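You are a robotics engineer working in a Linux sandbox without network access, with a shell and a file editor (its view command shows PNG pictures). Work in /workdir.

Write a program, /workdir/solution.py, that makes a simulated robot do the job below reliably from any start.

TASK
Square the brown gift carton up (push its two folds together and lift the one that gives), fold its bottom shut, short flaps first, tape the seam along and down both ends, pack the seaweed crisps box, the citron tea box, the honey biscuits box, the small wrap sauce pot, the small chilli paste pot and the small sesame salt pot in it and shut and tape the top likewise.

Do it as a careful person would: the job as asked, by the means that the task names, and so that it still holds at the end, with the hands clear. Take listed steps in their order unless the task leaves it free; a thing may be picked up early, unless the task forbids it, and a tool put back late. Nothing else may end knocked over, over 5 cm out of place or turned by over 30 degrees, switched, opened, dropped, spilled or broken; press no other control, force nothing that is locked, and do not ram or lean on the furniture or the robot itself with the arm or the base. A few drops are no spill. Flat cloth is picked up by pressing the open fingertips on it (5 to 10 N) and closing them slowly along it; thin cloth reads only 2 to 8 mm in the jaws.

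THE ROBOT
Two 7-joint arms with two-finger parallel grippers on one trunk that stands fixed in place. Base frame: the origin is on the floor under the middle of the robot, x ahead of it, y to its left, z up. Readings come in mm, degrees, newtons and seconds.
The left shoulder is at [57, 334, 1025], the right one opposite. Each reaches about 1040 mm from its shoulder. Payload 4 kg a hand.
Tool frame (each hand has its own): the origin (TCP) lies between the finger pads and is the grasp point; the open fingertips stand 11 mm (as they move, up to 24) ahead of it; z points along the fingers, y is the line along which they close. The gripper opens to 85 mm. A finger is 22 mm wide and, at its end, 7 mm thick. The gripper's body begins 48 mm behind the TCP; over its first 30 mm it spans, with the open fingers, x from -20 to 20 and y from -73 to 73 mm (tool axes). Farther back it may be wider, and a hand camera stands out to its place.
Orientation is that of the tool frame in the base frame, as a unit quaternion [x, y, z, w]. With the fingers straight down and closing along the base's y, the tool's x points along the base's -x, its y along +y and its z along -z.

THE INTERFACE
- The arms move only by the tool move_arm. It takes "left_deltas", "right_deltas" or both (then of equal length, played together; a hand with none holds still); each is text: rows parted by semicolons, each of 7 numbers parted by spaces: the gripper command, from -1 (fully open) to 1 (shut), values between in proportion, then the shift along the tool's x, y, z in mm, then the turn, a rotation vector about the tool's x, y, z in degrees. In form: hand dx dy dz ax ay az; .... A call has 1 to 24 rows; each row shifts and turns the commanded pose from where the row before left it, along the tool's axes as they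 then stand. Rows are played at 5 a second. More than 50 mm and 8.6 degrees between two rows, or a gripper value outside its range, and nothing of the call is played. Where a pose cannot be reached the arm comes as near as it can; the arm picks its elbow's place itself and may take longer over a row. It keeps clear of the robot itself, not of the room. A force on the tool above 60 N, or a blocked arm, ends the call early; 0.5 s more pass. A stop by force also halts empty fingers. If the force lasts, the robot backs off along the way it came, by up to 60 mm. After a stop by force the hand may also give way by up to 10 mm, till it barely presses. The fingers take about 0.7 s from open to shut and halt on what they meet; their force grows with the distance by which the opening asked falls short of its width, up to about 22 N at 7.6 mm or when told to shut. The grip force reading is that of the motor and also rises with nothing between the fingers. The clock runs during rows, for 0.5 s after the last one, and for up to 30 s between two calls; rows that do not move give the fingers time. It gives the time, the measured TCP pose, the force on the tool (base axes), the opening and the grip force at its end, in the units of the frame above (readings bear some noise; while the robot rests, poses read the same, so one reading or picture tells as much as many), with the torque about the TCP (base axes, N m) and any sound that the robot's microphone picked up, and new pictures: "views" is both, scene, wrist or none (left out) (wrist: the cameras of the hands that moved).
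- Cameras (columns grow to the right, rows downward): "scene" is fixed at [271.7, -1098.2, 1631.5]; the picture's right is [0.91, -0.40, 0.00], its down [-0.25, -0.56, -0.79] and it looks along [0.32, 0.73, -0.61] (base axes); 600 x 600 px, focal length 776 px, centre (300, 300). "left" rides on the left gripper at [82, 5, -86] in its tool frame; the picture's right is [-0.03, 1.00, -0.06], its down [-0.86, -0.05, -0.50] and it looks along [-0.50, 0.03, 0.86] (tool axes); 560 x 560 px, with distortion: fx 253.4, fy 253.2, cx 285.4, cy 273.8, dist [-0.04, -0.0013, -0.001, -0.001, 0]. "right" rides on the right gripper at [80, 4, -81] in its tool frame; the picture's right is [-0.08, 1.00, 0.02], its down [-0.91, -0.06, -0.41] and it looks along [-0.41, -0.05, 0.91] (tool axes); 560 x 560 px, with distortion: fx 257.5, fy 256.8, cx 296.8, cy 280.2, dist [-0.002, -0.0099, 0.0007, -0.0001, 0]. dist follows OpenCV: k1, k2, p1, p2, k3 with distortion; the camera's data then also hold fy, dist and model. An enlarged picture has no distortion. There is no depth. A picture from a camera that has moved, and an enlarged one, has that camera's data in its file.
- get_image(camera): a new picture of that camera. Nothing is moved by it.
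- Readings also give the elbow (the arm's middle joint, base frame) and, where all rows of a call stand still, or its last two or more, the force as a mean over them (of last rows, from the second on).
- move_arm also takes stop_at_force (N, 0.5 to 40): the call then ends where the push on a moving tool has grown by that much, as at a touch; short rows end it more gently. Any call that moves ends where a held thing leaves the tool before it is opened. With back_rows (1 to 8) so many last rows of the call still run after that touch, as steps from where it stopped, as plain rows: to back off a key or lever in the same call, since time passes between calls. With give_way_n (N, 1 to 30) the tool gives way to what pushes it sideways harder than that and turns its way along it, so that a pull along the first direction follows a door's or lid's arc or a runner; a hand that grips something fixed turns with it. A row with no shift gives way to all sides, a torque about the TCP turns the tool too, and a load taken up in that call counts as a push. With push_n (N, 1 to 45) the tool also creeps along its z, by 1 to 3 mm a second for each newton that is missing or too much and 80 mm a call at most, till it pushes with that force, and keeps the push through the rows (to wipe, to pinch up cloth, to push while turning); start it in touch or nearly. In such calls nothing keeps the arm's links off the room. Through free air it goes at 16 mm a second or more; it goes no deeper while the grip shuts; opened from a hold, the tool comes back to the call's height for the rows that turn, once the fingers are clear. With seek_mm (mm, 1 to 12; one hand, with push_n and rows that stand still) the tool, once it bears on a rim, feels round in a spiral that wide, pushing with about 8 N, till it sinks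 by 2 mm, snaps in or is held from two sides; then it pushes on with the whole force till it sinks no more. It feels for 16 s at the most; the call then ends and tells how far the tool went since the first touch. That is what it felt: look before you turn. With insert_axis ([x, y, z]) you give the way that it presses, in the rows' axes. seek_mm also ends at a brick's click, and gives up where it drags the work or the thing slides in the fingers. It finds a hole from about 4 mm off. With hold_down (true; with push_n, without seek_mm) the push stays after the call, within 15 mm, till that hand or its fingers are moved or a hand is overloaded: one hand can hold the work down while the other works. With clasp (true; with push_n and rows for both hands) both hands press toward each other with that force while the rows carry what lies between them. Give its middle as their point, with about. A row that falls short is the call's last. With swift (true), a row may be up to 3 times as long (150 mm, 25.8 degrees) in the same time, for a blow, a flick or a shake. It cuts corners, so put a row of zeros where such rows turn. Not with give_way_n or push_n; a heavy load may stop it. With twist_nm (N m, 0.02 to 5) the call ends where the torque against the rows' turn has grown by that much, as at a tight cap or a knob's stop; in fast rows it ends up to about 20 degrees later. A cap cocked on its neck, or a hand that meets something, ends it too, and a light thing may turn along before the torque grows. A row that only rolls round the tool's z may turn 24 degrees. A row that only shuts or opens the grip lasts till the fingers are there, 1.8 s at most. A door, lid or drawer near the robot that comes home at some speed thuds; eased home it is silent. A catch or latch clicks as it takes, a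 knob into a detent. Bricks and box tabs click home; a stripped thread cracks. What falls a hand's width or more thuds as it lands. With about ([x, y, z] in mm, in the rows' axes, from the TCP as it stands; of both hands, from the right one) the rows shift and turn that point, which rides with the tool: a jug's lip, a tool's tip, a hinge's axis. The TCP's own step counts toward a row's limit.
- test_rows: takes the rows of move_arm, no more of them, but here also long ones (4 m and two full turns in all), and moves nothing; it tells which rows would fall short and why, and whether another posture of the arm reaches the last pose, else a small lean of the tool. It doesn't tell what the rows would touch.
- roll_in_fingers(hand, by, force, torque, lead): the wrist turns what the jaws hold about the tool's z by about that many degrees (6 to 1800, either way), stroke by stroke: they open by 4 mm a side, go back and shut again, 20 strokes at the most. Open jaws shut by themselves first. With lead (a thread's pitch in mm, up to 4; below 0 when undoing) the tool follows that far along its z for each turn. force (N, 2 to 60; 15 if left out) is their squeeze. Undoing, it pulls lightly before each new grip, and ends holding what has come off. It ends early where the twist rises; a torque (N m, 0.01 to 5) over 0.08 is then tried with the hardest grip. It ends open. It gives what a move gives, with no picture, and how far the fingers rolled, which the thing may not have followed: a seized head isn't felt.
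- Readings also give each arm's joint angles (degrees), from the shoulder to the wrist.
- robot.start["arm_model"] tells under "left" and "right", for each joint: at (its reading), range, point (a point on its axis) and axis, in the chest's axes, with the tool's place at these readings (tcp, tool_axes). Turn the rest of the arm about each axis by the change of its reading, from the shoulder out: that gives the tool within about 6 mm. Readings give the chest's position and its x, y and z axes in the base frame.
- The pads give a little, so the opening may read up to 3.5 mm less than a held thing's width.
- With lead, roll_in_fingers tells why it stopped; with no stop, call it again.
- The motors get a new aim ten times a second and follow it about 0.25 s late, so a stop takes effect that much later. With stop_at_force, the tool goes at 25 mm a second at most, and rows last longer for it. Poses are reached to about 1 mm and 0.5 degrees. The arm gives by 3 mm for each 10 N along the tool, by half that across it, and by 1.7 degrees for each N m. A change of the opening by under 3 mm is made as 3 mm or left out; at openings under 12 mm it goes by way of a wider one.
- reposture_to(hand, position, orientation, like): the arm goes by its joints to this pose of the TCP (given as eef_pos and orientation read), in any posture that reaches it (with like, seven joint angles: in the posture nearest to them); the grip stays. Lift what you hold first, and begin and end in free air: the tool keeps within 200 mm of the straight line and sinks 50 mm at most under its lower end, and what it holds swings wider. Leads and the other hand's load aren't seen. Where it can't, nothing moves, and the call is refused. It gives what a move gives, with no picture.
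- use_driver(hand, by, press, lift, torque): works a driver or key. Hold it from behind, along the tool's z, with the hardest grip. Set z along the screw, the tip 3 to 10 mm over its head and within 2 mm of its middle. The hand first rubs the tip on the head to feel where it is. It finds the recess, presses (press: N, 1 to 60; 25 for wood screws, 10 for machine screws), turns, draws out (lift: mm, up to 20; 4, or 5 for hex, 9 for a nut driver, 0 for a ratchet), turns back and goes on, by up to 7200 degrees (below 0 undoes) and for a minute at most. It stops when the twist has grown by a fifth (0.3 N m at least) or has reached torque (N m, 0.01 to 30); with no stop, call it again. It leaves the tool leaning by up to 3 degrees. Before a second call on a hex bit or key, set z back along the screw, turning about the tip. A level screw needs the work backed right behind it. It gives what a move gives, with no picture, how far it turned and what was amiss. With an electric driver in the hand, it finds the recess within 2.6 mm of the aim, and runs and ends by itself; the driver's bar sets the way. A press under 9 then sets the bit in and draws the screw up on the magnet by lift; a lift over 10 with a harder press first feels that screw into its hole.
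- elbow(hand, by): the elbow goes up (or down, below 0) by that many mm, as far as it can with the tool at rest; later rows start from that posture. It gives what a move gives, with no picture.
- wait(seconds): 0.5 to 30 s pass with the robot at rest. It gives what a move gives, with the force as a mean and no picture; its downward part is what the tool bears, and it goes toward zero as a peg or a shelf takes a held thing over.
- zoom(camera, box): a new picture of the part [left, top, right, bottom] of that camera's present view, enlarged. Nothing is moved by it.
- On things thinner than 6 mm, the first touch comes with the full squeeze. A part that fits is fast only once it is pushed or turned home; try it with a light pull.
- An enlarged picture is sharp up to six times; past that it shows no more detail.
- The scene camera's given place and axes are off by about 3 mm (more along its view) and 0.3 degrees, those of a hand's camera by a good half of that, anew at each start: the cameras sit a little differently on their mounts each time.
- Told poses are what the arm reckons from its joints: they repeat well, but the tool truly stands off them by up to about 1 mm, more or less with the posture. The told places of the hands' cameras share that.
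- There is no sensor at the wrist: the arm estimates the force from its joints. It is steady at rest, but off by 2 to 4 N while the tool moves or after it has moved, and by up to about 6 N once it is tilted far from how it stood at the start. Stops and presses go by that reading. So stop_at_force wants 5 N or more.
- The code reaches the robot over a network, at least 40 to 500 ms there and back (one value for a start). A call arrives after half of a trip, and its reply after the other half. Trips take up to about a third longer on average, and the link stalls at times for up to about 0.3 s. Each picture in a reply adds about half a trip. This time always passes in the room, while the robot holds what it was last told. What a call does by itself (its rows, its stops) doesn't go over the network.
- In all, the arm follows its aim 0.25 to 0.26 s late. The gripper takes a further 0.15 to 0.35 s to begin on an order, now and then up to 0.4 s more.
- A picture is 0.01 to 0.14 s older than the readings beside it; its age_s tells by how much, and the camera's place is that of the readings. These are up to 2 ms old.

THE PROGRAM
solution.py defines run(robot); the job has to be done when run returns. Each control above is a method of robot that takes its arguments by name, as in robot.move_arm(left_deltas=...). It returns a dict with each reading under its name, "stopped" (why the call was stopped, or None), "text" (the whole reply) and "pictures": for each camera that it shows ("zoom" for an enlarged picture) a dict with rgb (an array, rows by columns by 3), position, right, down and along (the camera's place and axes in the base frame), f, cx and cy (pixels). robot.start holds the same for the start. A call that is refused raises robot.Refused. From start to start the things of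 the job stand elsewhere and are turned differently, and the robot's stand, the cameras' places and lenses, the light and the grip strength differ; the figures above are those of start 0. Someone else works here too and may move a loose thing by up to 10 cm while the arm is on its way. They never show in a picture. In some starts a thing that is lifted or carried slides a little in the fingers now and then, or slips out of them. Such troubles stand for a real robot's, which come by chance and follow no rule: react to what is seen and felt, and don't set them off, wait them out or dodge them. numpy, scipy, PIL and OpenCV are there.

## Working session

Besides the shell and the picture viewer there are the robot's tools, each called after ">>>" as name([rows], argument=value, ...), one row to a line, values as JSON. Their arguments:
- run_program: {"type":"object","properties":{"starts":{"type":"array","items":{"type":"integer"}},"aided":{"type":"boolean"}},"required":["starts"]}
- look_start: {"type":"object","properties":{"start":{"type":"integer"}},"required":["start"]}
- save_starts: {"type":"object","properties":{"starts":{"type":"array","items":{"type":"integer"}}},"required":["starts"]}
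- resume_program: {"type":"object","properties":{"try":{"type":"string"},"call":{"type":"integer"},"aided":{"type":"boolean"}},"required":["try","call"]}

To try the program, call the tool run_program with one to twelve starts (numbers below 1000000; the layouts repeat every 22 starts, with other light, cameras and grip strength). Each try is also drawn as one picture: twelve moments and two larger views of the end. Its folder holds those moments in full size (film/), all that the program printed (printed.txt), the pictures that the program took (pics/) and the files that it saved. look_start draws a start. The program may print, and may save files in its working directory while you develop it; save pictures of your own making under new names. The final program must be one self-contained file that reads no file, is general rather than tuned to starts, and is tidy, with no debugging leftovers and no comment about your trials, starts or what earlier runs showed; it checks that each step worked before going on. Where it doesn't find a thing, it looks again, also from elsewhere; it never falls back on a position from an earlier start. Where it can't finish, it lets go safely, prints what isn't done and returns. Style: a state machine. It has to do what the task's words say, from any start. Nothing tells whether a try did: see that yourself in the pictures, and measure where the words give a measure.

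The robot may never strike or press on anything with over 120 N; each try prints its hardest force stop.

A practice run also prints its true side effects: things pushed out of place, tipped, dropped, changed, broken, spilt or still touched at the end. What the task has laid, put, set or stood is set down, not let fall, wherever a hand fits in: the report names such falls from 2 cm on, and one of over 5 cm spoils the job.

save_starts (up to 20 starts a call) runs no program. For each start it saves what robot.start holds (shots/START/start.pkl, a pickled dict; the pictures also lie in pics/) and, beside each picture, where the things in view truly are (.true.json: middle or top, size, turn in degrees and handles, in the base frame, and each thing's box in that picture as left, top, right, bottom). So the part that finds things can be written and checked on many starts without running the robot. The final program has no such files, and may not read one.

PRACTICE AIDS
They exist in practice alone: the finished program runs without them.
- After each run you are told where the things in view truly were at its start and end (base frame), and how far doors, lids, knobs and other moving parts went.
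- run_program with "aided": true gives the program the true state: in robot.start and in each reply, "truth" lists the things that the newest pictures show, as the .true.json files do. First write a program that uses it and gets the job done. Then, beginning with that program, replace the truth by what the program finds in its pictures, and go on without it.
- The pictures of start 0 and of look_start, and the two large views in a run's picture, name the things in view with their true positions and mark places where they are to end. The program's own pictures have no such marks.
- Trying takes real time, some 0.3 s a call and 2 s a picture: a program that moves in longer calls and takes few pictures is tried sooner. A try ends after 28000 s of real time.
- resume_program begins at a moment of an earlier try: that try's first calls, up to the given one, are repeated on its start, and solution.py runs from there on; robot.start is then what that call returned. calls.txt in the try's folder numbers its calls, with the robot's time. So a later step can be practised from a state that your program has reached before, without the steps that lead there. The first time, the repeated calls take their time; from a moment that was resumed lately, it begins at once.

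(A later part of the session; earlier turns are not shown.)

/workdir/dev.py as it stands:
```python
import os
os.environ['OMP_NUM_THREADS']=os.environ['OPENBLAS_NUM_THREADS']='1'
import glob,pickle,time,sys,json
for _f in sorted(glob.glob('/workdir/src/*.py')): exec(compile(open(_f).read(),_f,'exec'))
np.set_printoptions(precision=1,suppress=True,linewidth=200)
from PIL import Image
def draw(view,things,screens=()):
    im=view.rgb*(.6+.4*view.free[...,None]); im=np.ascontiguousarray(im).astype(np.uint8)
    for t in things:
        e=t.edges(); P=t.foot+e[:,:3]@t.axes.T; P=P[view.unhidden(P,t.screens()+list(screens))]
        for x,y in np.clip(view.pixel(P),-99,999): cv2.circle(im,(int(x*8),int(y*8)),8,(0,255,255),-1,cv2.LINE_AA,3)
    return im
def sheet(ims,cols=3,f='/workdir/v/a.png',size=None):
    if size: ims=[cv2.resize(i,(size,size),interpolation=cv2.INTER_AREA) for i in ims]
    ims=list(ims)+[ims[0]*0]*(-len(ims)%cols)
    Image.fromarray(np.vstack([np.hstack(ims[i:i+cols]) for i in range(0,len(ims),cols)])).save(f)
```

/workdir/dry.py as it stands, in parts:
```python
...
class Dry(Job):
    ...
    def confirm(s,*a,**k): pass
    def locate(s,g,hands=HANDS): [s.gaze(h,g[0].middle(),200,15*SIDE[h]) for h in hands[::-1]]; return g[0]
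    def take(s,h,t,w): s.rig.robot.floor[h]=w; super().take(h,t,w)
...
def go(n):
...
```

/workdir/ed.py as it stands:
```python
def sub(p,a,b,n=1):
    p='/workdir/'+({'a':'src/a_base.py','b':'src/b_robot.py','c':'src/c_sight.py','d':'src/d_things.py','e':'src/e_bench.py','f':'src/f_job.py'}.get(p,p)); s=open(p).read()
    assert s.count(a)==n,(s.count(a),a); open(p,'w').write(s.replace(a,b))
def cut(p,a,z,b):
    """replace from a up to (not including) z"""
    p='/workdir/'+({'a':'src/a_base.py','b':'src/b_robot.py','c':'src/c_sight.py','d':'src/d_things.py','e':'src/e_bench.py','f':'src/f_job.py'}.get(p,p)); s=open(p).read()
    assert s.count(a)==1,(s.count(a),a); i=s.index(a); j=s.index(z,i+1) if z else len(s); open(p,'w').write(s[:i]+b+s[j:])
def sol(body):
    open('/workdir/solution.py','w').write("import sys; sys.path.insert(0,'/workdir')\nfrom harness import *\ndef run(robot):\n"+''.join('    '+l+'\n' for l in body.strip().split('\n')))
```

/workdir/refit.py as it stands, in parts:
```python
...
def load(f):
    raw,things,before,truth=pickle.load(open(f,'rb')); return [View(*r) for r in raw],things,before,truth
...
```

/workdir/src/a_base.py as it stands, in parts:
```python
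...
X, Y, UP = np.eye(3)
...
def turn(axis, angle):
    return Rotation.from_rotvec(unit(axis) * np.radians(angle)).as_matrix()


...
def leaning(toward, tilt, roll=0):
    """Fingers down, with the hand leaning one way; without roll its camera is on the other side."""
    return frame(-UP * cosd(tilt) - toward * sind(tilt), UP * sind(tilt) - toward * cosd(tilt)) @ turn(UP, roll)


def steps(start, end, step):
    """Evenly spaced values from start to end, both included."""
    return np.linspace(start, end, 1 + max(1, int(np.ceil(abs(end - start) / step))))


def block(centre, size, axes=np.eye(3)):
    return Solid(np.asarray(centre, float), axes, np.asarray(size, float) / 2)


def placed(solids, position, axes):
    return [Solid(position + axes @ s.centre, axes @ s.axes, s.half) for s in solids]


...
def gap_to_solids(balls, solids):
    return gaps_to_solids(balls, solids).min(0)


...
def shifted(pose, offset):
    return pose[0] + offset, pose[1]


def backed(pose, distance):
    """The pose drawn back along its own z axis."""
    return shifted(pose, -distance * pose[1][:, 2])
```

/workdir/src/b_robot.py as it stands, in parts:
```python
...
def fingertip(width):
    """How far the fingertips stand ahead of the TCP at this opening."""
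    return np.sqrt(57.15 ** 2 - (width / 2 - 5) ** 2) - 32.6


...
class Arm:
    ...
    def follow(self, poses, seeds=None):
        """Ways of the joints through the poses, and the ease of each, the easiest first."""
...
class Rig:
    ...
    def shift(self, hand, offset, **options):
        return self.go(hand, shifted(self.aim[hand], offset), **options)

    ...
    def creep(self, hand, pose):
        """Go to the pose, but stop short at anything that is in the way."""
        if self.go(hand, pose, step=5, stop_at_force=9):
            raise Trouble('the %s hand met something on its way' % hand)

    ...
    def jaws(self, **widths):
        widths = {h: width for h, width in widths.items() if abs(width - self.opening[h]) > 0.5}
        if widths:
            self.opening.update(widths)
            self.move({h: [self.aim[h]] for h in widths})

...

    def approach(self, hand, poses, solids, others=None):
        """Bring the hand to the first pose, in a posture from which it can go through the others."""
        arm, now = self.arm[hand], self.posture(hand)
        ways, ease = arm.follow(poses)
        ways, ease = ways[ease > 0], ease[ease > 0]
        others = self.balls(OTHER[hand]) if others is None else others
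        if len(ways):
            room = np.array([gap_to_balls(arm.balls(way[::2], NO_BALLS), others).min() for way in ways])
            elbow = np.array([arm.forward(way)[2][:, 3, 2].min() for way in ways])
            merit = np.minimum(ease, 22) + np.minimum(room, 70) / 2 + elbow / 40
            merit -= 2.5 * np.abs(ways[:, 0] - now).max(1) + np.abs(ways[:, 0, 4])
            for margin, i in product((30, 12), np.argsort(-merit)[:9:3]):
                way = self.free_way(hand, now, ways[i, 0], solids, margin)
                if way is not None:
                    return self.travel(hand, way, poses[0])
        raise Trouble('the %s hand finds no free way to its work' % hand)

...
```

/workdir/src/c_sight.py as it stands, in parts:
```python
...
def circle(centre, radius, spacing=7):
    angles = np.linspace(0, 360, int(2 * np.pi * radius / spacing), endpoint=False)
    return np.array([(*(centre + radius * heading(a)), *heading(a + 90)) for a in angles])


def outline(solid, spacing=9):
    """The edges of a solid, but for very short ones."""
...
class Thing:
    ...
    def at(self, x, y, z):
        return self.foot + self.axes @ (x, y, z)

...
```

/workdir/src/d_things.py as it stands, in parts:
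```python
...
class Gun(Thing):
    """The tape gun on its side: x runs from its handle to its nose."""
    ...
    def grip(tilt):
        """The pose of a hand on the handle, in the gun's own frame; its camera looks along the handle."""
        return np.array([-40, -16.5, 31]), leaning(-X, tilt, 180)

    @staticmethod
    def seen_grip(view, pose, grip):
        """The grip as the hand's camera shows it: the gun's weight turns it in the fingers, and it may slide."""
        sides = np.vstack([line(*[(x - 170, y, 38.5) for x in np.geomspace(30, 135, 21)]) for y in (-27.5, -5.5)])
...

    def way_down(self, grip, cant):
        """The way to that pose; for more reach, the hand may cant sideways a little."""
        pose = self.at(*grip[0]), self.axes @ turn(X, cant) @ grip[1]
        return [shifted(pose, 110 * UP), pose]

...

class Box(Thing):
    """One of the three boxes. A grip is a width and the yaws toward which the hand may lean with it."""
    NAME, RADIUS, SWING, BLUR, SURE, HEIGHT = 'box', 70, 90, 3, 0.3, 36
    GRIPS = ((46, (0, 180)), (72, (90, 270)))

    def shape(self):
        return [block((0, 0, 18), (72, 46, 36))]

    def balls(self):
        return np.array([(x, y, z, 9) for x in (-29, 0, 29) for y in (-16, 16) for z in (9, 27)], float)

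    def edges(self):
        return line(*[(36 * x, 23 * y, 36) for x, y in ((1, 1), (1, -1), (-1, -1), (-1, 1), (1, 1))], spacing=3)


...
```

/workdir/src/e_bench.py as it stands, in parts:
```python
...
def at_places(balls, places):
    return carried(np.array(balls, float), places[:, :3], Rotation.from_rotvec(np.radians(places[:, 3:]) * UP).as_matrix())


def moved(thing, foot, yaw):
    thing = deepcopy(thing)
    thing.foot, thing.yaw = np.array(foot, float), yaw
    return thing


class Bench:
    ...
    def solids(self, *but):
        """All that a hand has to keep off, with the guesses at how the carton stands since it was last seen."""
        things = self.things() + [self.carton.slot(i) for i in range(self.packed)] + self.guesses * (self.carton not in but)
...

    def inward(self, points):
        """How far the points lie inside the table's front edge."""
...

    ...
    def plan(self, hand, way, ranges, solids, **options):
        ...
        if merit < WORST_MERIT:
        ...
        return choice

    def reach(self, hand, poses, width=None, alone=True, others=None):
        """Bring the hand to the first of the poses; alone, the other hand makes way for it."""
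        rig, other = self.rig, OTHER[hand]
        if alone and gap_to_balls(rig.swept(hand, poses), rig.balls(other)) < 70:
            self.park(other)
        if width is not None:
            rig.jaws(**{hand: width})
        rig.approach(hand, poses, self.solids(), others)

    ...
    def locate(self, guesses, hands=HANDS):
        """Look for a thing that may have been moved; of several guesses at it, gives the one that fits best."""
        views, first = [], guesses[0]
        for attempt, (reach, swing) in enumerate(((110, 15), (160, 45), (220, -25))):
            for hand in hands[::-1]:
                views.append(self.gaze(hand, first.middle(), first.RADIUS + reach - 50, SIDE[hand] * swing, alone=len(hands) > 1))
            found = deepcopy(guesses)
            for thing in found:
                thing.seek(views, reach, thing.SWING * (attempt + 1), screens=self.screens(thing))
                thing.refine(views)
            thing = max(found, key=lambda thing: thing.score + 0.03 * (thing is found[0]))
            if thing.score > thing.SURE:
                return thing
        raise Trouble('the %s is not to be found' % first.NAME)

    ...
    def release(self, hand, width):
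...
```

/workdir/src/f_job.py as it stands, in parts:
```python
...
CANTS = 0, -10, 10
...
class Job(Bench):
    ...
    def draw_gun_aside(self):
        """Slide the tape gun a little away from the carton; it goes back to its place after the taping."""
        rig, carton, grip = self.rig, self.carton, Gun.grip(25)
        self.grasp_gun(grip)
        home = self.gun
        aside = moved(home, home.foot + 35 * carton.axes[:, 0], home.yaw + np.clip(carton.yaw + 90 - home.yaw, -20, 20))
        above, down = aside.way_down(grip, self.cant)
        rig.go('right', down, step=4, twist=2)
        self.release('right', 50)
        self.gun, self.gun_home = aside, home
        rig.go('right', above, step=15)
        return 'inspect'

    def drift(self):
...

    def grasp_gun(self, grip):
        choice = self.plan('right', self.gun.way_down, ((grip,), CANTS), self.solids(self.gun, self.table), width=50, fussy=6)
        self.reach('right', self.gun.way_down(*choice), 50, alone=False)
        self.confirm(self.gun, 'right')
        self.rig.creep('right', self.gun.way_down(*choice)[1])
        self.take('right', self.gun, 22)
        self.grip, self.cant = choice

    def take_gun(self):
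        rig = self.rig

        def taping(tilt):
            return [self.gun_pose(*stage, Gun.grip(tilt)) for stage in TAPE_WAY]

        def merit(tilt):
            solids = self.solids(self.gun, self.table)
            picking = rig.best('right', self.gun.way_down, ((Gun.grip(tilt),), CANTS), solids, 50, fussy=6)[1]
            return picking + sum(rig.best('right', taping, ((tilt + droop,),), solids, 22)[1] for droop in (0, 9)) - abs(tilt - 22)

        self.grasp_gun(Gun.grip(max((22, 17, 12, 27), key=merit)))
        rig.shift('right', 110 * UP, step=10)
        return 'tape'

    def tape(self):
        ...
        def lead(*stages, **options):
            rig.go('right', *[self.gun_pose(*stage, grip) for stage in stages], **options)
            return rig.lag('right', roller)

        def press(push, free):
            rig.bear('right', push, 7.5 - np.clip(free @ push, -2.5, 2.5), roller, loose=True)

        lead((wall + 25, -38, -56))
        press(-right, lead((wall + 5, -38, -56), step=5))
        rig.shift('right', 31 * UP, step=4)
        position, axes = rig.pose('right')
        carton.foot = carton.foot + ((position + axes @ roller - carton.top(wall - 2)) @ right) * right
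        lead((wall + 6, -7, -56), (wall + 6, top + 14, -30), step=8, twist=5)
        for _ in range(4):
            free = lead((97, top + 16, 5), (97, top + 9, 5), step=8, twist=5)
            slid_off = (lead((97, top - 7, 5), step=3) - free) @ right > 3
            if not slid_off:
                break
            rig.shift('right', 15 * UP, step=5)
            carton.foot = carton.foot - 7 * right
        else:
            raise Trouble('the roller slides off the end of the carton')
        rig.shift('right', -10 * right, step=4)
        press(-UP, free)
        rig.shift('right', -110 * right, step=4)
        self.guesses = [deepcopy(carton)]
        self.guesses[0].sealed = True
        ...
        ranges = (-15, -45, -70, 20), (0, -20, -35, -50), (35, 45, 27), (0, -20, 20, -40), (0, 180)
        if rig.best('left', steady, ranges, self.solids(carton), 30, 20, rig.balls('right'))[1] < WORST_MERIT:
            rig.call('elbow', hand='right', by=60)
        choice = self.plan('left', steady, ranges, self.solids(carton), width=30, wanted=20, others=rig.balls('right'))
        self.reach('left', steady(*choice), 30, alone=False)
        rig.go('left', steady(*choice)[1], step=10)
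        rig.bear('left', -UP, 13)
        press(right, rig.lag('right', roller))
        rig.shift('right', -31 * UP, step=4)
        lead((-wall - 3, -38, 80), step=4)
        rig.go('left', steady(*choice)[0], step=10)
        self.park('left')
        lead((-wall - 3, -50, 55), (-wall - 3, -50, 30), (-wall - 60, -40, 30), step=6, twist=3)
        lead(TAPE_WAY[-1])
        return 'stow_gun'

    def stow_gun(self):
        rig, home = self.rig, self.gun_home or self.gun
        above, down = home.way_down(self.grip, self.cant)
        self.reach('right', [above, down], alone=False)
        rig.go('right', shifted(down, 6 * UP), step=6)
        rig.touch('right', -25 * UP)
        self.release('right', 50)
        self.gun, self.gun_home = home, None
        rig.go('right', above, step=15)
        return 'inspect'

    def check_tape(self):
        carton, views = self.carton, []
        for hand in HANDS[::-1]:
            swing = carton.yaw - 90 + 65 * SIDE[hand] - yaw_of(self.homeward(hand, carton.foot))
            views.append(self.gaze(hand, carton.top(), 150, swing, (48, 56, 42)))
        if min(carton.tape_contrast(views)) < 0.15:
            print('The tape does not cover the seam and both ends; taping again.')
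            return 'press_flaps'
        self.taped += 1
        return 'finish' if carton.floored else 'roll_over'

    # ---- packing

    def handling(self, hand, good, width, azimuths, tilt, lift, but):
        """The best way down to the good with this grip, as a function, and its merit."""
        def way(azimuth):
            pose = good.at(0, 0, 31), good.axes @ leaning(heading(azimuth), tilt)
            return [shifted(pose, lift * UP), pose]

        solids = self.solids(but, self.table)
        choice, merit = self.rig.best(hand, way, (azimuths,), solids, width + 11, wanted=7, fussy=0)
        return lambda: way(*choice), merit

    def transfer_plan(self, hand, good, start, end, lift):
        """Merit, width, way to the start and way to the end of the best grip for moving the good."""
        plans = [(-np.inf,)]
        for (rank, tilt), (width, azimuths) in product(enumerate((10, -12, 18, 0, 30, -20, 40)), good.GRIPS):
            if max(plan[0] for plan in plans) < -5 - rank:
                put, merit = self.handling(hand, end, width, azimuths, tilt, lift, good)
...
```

View /workdir/runs/056_start45/o_479_check_tape.jpg

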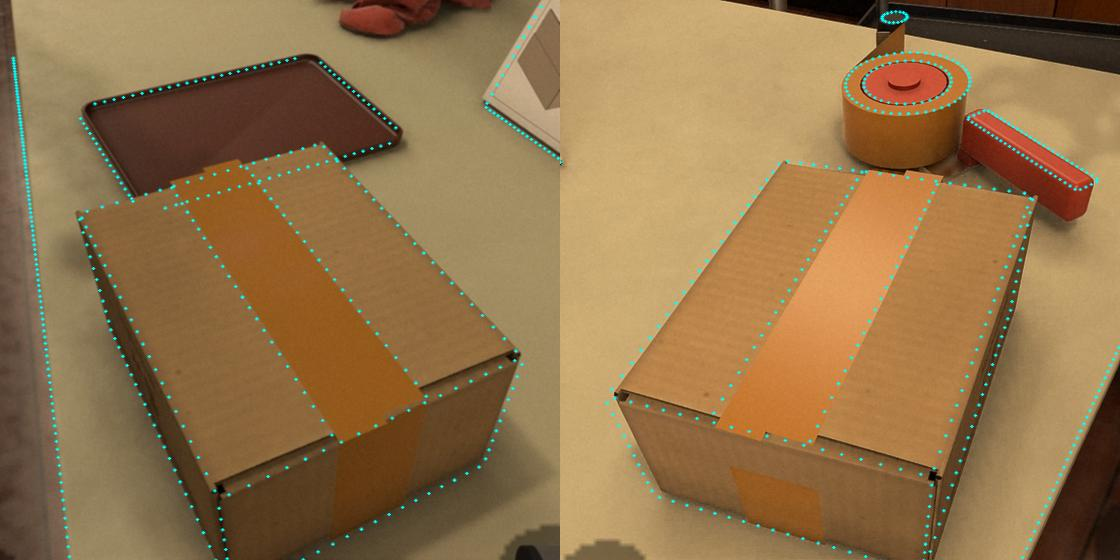

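```bash
cd /workdir && python3 - <<'E'
from ed import *
sub('f',"        rig.shift('right', 31 * UP, step=4)","        rig.shift('right', 36 * UP, step=4)")
sub('f',"lead((wall + 6, -7, -56), (wall + 6, top + 14","lead((wall + 6, -2, -56), (wall + 6, top + 14")
sub('f',"        rig.shift('right', -31 * UP, step=4)","        rig.go('right', *[shifted(rig.aim['right'], rise * UP) for rise in (7, -29)], step=3)")
sub('f',"""            slid_off = (lead((97, top - 7, 5), step=3) - free) @ right > 3
            if not slid_off:
                break
""","""            held_back = lead((97, top - 7, 5), step=3) - free
            if held_back @ right < max(2.5, 0.8 * held_back @ UP):
                break
""")
sub('d',"""        \"\"\"The pose of a hand on the handle, in the gun's own frame; its camera looks along the handle.\"\"\"
        return np.array([-40, -16.5, 31]), leaning(-X, tilt, 180)""","""        \"\"\"The pose of a hand on the handle, in the gun's own frame; its camera looks along the handle.

        The fingertips rest on the base plate and against the roll, or the gun's weight would turn it in a weak grip.
        \"\"\"
        axes = leaning(-X, tilt, 180)
        return np.array([-16, -16.5, 4]) - axes @ (-11, 0, fingertip(22)), axes""")
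sub('d',"""        \"\"\"The way to that pose; for more reach, the hand may cant sideways a little.\"\"\"
        pose = self.at(*grip[0]), self.axes @ turn(X, cant) @ grip[1]
""","""        \"\"\"The way to that pose, or to just behind it; for more reach, the hand may cant sideways a little.\"\"\"
        pose = self.at(*grip[0] + short * np.array([-6, 0, 2.5])), self.axes @ turn(X, cant) @ grip[1]
""")
sub('d',"def way_down(self, grip, cant):","def way_down(self, grip, cant, short=False):")
sub('d',"""class Box(Thing):""","""class FallenGun(Gun):
    \"\"\"The gun in one of the ways in which it may come to rest, known by its roll about its handle.

    Each has a pitch, a height of the middle, and the edge over which and the angle by which it is tipped to right it.
    \"\"\"
    SWING, SURE = 180, 0.3
    RESTS = {0: (0, 29, 0, 0), -90: (20.8, 49, -24, 45), 90: (6.8, 45.5, 29, -45), 180: (4, 29, -62, 78)}

    def __init__(self, foot, yaw, roll):
        super().__init__(foot, yaw)
        pitch, height, self.edge, self.tip = self.RESTS[roll]
        self.roll, self.body = roll, turn(Y, -pitch) @ turn(X, roll)
        self.origin = height * UP - self.body @ (0, 0, 29)

    def shape(self):
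        return placed(super().shape(), self.origin, self.body)

    def edges(self):
        \"\"\"The upper halves of the handle, the roll and the roller.\"\"\"
        parts = [outline(block((-88, -16.5, 29), (126, 21, 28)), 5)]
        parts += [np.vstack([circle((x, y, z), radius, 5) for z in ends]) for x, y, radius, ends in
                  ((36, 10, 52.5, (5, 55)), (141.5, -50.5, 12, (7, 57)))]
        edges = np.vstack([part[(part - part.mean(0))[:, :3] @ turn(X, self.roll)[2] > 0] for part in parts])
        return np.hstack([self.origin + edges[:, :3] @ self.body.T, edges[:, 3:] @ self.body.T])

    def tipping(self, spin, tilt, roll):
        \"\"\"Poses in which a hand takes the handle, spins the gun on the table, tips it and draws back.\"\"\"
        position, axes = self.origin + self.body @ (-75, -16.5, 29) + 9 * UP - self.edge * Y, leaning(-X, tilt, roll)
        stages = [(yaw, 0) for yaw in np.linspace(0, spin, 7)] + [(spin, tip) for tip in steps(5, abs(self.tip), 10) * np.sign(self.tip)]
        poses = [(self.foot + turn(UP, self.yaw + yaw) @ (self.edge * Y + turn(X, tip) @ position),
                  turn(UP, self.yaw + yaw) @ turn(X, tip) @ axes) for yaw, tip in stages]
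        return [shifted(poses[0], 110 * UP), *poses, backed(poses[-1], 70)]


class Box(Thing):""")
sub('e',"thing.SWING * (attempt + 1), screens","min(thing.SWING * (attempt + 1), 180), screens")
cut('f',"    def grasp_gun(self, grip):","    def take_gun(self):","""    def grasp_gun(self, grip, then=None):
        rig, gun = self.rig, self.gun
        choice = self.plan('right', gun.way_down, ((grip,), CANTS), self.solids(gun, self.table), width=50, fussy=6)
        self.reach('right', gun.way_down(*choice, short=True), 50, alone=False, then=then)
        self.confirm(gun, 'right')
        rig.creep('right', gun.way_down(*choice, short=True)[1])
        rig.jaws(right=29)
        rig.go('right', *[shifted(rig.aim['right'], gun.axes @ (8, 0, z)) for z in (0, -3)], step=3)
        self.take('right', gun, 22)
        self.grip, self.cant = choice

    def let_gun_go(self):
        self.release('right', 50)
        self.rig.go('right', *self.gun.way_down(self.grip, self.cant, short=True)[::-1], step=15)

""")
sub('f',"""        self.grasp_gun(Gun.grip(max((22, 17, 12, 27), key=merit)))
""","""        tilt = max((22, 17, 27, 12), key=merit)
        self.grasp_gun(Gun.grip(tilt), taping(tilt))
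""")
sub('f',"""        self.release('right', 50)
        self.gun, self.gun_home = home, None
        rig.go('right', above, step=15)
        return 'inspect'
""","""        self.gun, self.gun_home = home, None
        self.let_gun_go()
        return 'inspect'

    def fetch_gun(self):
        \"\"\"Find the gun that has slipped out of the hand and tip it onto its plate, to lay it back in its place.\"\"\"
        rig = self.rig
        gun = self.gun = self.locate([FallenGun(self.gun.foot, self.gun.yaw, roll) for roll in FallenGun.RESTS], ('right', 'right'))
        if not gun.roll:
            self.gun = Gun(gun.foot, gun.yaw)
            ranges = [Gun.grip(tilt) for tilt in (22, 10, 35, 0)], CANTS
            self.grasp_gun(self.plan('right', gun.way_down, ranges, self.solids(self.gun, self.table), width=50)[0])
            rig.shift('right', 110 * UP, step=10)
            return 'stow_gun'
        spins = [spin for spin in (0, 30, -30, 60, -60, 90, -90, 130, -130) if not spin or self.free_to_spin(gun, spin)]
        choice = self.plan('right', gun.tipping, (spins, (10, -10, 25, -25), (180, 0)), self.solids(gun, self.table), width=56)
        self.reach('right', gun.tipping(*choice), 56)
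        self.confirm(gun, 'right')
        _, down, *tipping, off = gun.tipping(*choice)
        rig.creep('right', down)
        rig.jaws(right=10)
        rig.go('right', *tipping, step=8, twist=4)
        rig.jaws(right=44)
        rig.go('right', off, step=5)
        gun.yaw += choice[0]
        return 'fetch_gun'

    def free_to_spin(self, gun, spin):
        places = np.array([(*gun.foot, gun.yaw + share * spin) for share in steps(0.2, 1, 0.2)])
        outline_balls = at_places([(x, 0, 30, 60) for x in (-100, 30, 110)], places)
        return gap_to_solids(outline_balls, self.solids(gun, self.table)).min() > 0 and self.inward(outline_balls).min() > 0
""")
sub('f',"""        above, down = aside.way_down(grip, self.cant)
        rig.go('right', down, step=4, twist=2)
        self.release('right', 50)
        self.gun, self.gun_home = aside, home
        rig.go('right', above, step=15)
""","""        rig.go('right', aside.way_down(grip, self.cant, short=True)[1], step=4, twist=2)
        self.gun, self.gun_home = moved(aside, aside.at(-6, 0, 0), aside.yaw), home
        self.let_gun_go()
""")
sub('e',"""    def reach(self, hand, poses, width=None, alone=True, others=None):""","""    def reach(self, hand, poses, width=None, alone=True, others=None, then=None):""")
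sub('e',"rig.approach(hand, poses, self.solids(), others)","rig.approach(hand, poses, self.solids(), others, then)")
sub('b',"""    def approach(self, hand, poses, solids, others=None):
        \"\"\"Bring the hand to the first pose, in a posture from which it can go through the others.\"\"\"""","""    def approach(self, hand, poses, solids, others=None, then=None):
        \"\"\"Bring the hand to the first pose, in a posture from which it can go through the others, and then on to more.\"\"\"""")
sub('b',"""            merit -= 2.5 * np.abs(ways[:, 0] - now).max(1) + np.abs(ways[:, 0, 4])
""","""            merit -= (8 if len(self.load[hand]) else 2.5) * np.abs(ways[:, 0] - now).max(1) + np.abs(ways[:, 0, 4])
            if then:
                later, ease = arm.follow(then)
                merit += (np.minimum(ease, 22) - 12 * np.abs(ways[:, :1] - later[:, 0]).max(2)).max(1)
""")
E
cat dry.py; grep -n -A8 "^def leaning\|^def steps" src/a_base.py
```

```text
# kinematic dry run of the whole job on the 22 layouts
from dev import *
import dev,traceback
D=pickle.load(open('db.pkl','rb'))
class Fake:
    class Refused(Exception): pass
    def __init__(s,n):
        s.start=pickle.load(open(f'shots/{n}/start.pkl','rb')); c=np.array(s.start['chest position'])
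        s.arm={h:Arm(s.start['arm_model'][h],c) for h in HANDS}; s.q={h:np.radians(s.start[h+'_joint angles'])[None] for h in HANDS}
        s.p={h:(np.array(s.start[h+'_eef_pos']),Rotation.from_quat(s.start[h+'_orientation']).as_matrix()) for h in HANDS}; s.w=dict(left=85,right=85); s.n=Counter(); s.floor=dict(left=0,right=0); s.gap=999; s.ease=99
    def rep(s,text=''):
        r=dict(stopped=None,text=text)
        for h in HANDS: r.update({h+'_eef_pos':s.p[h][0],h+'_orientation':Rotation.from_matrix(s.p[h][1]).as_quat(),h+'_joint angles':np.degrees(s.q[h][0]),h+'_width':max(s.w[h],s.floor[h]),h+'_wrist_force':[0,0,0],h+'_gripper_force':1})
        return r
    def move_arm(s,**k):
        s.n['move']+=1; R={h:np.array([r.split() for r in k[h+'_deltas'].split(';')],float) for h in HANDS if h+'_deltas' in k}
        for i in range(len(list(R.values())[0])):
            for h in R:
                r=R[h][i]; p,A=s.p[h]; s.p[h]=(p+A@r[1:4],A@Rotation.from_rotvec(np.radians(r[4:])).as_matrix()); s.w[h]=(1-r[0])*42.5
                if s.w[h]>s.floor[h]+5: s.floor[h]=0
                s.q[h],e=s.arm[h].solve(s.q[h],s.p[h],8); e=s.arm[h].ease(s.q[h],e)[0]
                if e<s.ease: s.ease=e; s.at=(h[0],np.degrees(s.q[h][0]).astype(int).tolist(),[x.lineno for x in traceback.extract_stack() if 'f_job' in x.filename][0])
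            B=[s.arm[h].balls(s.q[h],np.vstack([hand_balls(max(s.w[h],s.floor[h])),s.job.rig.load[h]]))[0] for h in HANDS]; d=norm(B[0][:,None,:3]-B[1][:,:3])-B[0][:,3:]-B[1][:,3]
            if d.min()<s.gap: s.gap=d.min(); s.pair=[int(x)-14 for x in np.unravel_index(d.argmin(),d.shape)]+[[x.lineno for x in traceback.extract_stack() if 'f_job' in x.filename][0]]
        return s.rep()
    def reposture_to(s,hand,position,like,orientation):
        s.n['repo']+=1; s.p[hand]=(np.array(position),Rotation.from_quat(orientation).as_matrix()); s.q[hand]=np.radians(like)[None]; return s.rep()
    def elbow(s,hand,by):
        arm=s.arm[hand]; z=lambda q:arm.forward(q)[2][:,3,2]; goal=z(s.q[hand])[0]+by; rng=np.random.default_rng(0); notes.append('elbow')
        for _ in range(12):
            q,e=arm.solve(s.q[hand]+rng.normal(size=(12,7))*.04,s.p[hand],5); ok=((q>arm.low)&(q<arm.high)).all(1)
            if ok.any(): q=q[ok]; s.q[hand]=q[[np.abs(z(q)-goal).argmin()]]
        return s.rep()
    def wait(s,seconds): return s.rep()
Carton.tape_contrast=lambda *a:[1]
Rig.bear=lambda s,h,p,d,*a:a and s.shift(h,p*7*(abs(p[2])<.5))
def touch(s,hand,offset,force=7):
    d=norm(offset); s.shift(hand,unit(offset)*{35:14.5,25:6,22:9}.get(round(d),d/2)); return s.pose(hand)
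Rig.touch=touch; Rig.view=lambda s,*a,**k:None
DROOP=float(os.environ.get('DROOP',0)); Gun.seen_grip=staticmethod(lambda v,p,g:(g[0],turn(Y,-DROOP)@g[1]))
class Dry(Job):
    def find_all_goods(s,a): s.gaze('left',s.tray.foot+40*UP,190,0,(20,35,50,5))
    def confirm(s,*a,**k): pass
    def locate(s,g,hands=HANDS): [s.gaze(h,g[0].middle(),200,15*SIDE[h]) for h in hands[::-1]]; return g[0]
    def take(s,h,t,w): s.rig.robot.floor[h]=w; super().take(h,t,w)
    def is_packed(s,v): return True
if len(glob.glob('drystubs.py')): exec(open('drystubs.py').read())
_best=Rig.best; notes=[]
def best(s,hand,way,*a,**k):
    c,m=_best(s,hand,way,*a,**k)
    if m<LIM and state not in('pack',) and sys._getframe(1).f_code.co_name not in('merit','<genexpr>'): notes.append('%s.%s%s=%.0f'%(hand[0],way.__name__,str(c).replace(' ','').replace("'%s',"%hand,''),m))
    return c,m
Rig.best=best; LIM=-20
def go(n):
    global state
    f=Fake(n); j=f.job=Dry(f); j.__dict__.update(deepcopy(D[n])); j.table.ends=[(t.foot-j.table.foot)@j.table.axes[:,1]+m for t,m in((j.gun,-170),(j.tray,400))]; state='make_room'; out=[]; t0=time.time()
    for i in range(60):
        notes.clear(); f.gap=999; f.ease=99; t=time.time()
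        try:
            nxt=getattr(j,state)()
            if state=='take_gun': out.append('b%.0f/%d'%(np.degrees(np.arcsin(j.grip[1][0,2])),j.cant))
        except Trouble as e: notes.append('TROUBLE %s @%s'%(e,[x.name+str(x.lineno) for x in traceback.extract_tb(e.__traceback__)][1:])); nxt=None
        if f.gap<((3 if "short" in state else 11) if state.startswith("fold") else 15): notes.append('armgap %.0f%s'%(f.gap,f.pair))
        if f.ease<4: notes.append('ease %.0f%s'%(f.ease,f.at))
        if time.time()-t>12: notes.append('%.0fs'%(time.time()-t))
        if notes: out.append((state[:9]+': ' if state!='pack' else '')+' '.join(notes))
        state=nxt
        if not state or state==STOP: break
    print(n,'|'.join(out),flush=True)
STOP=None
if __name__=='__main__':
    from multiprocessing import Pool
    if sys.argv[1:] and not sys.argv[-1].isdigit(): STOP=sys.argv.pop()
    Pool(2).map(go,[int(a) for a in sys.argv[1:]] or range(22),1)
67:def leaning(toward, tilt, roll=0):
68-    """Fingers down, with the hand leaning one way; without roll its camera is on the other side."""
69-    return frame(-UP * cosd(tilt) - toward * sind(tilt), UP * sind(tilt) - toward * cosd(tilt)) @ turn(UP, roll)
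70-
71-
72:def steps(start, end, step):
73-    """Evenly spaced values from start to end, both included."""
74-    return np.linspace(start, end, 1 + max(1, int(np.ceil(abs(end - start) / step))))
75-
76-
77-def block(centre, size, axes=np.eye(3)):
78-    return Solid(np.asarray(centre, float), axes, np.asarray(size, float) / 2)
79-
80-
```

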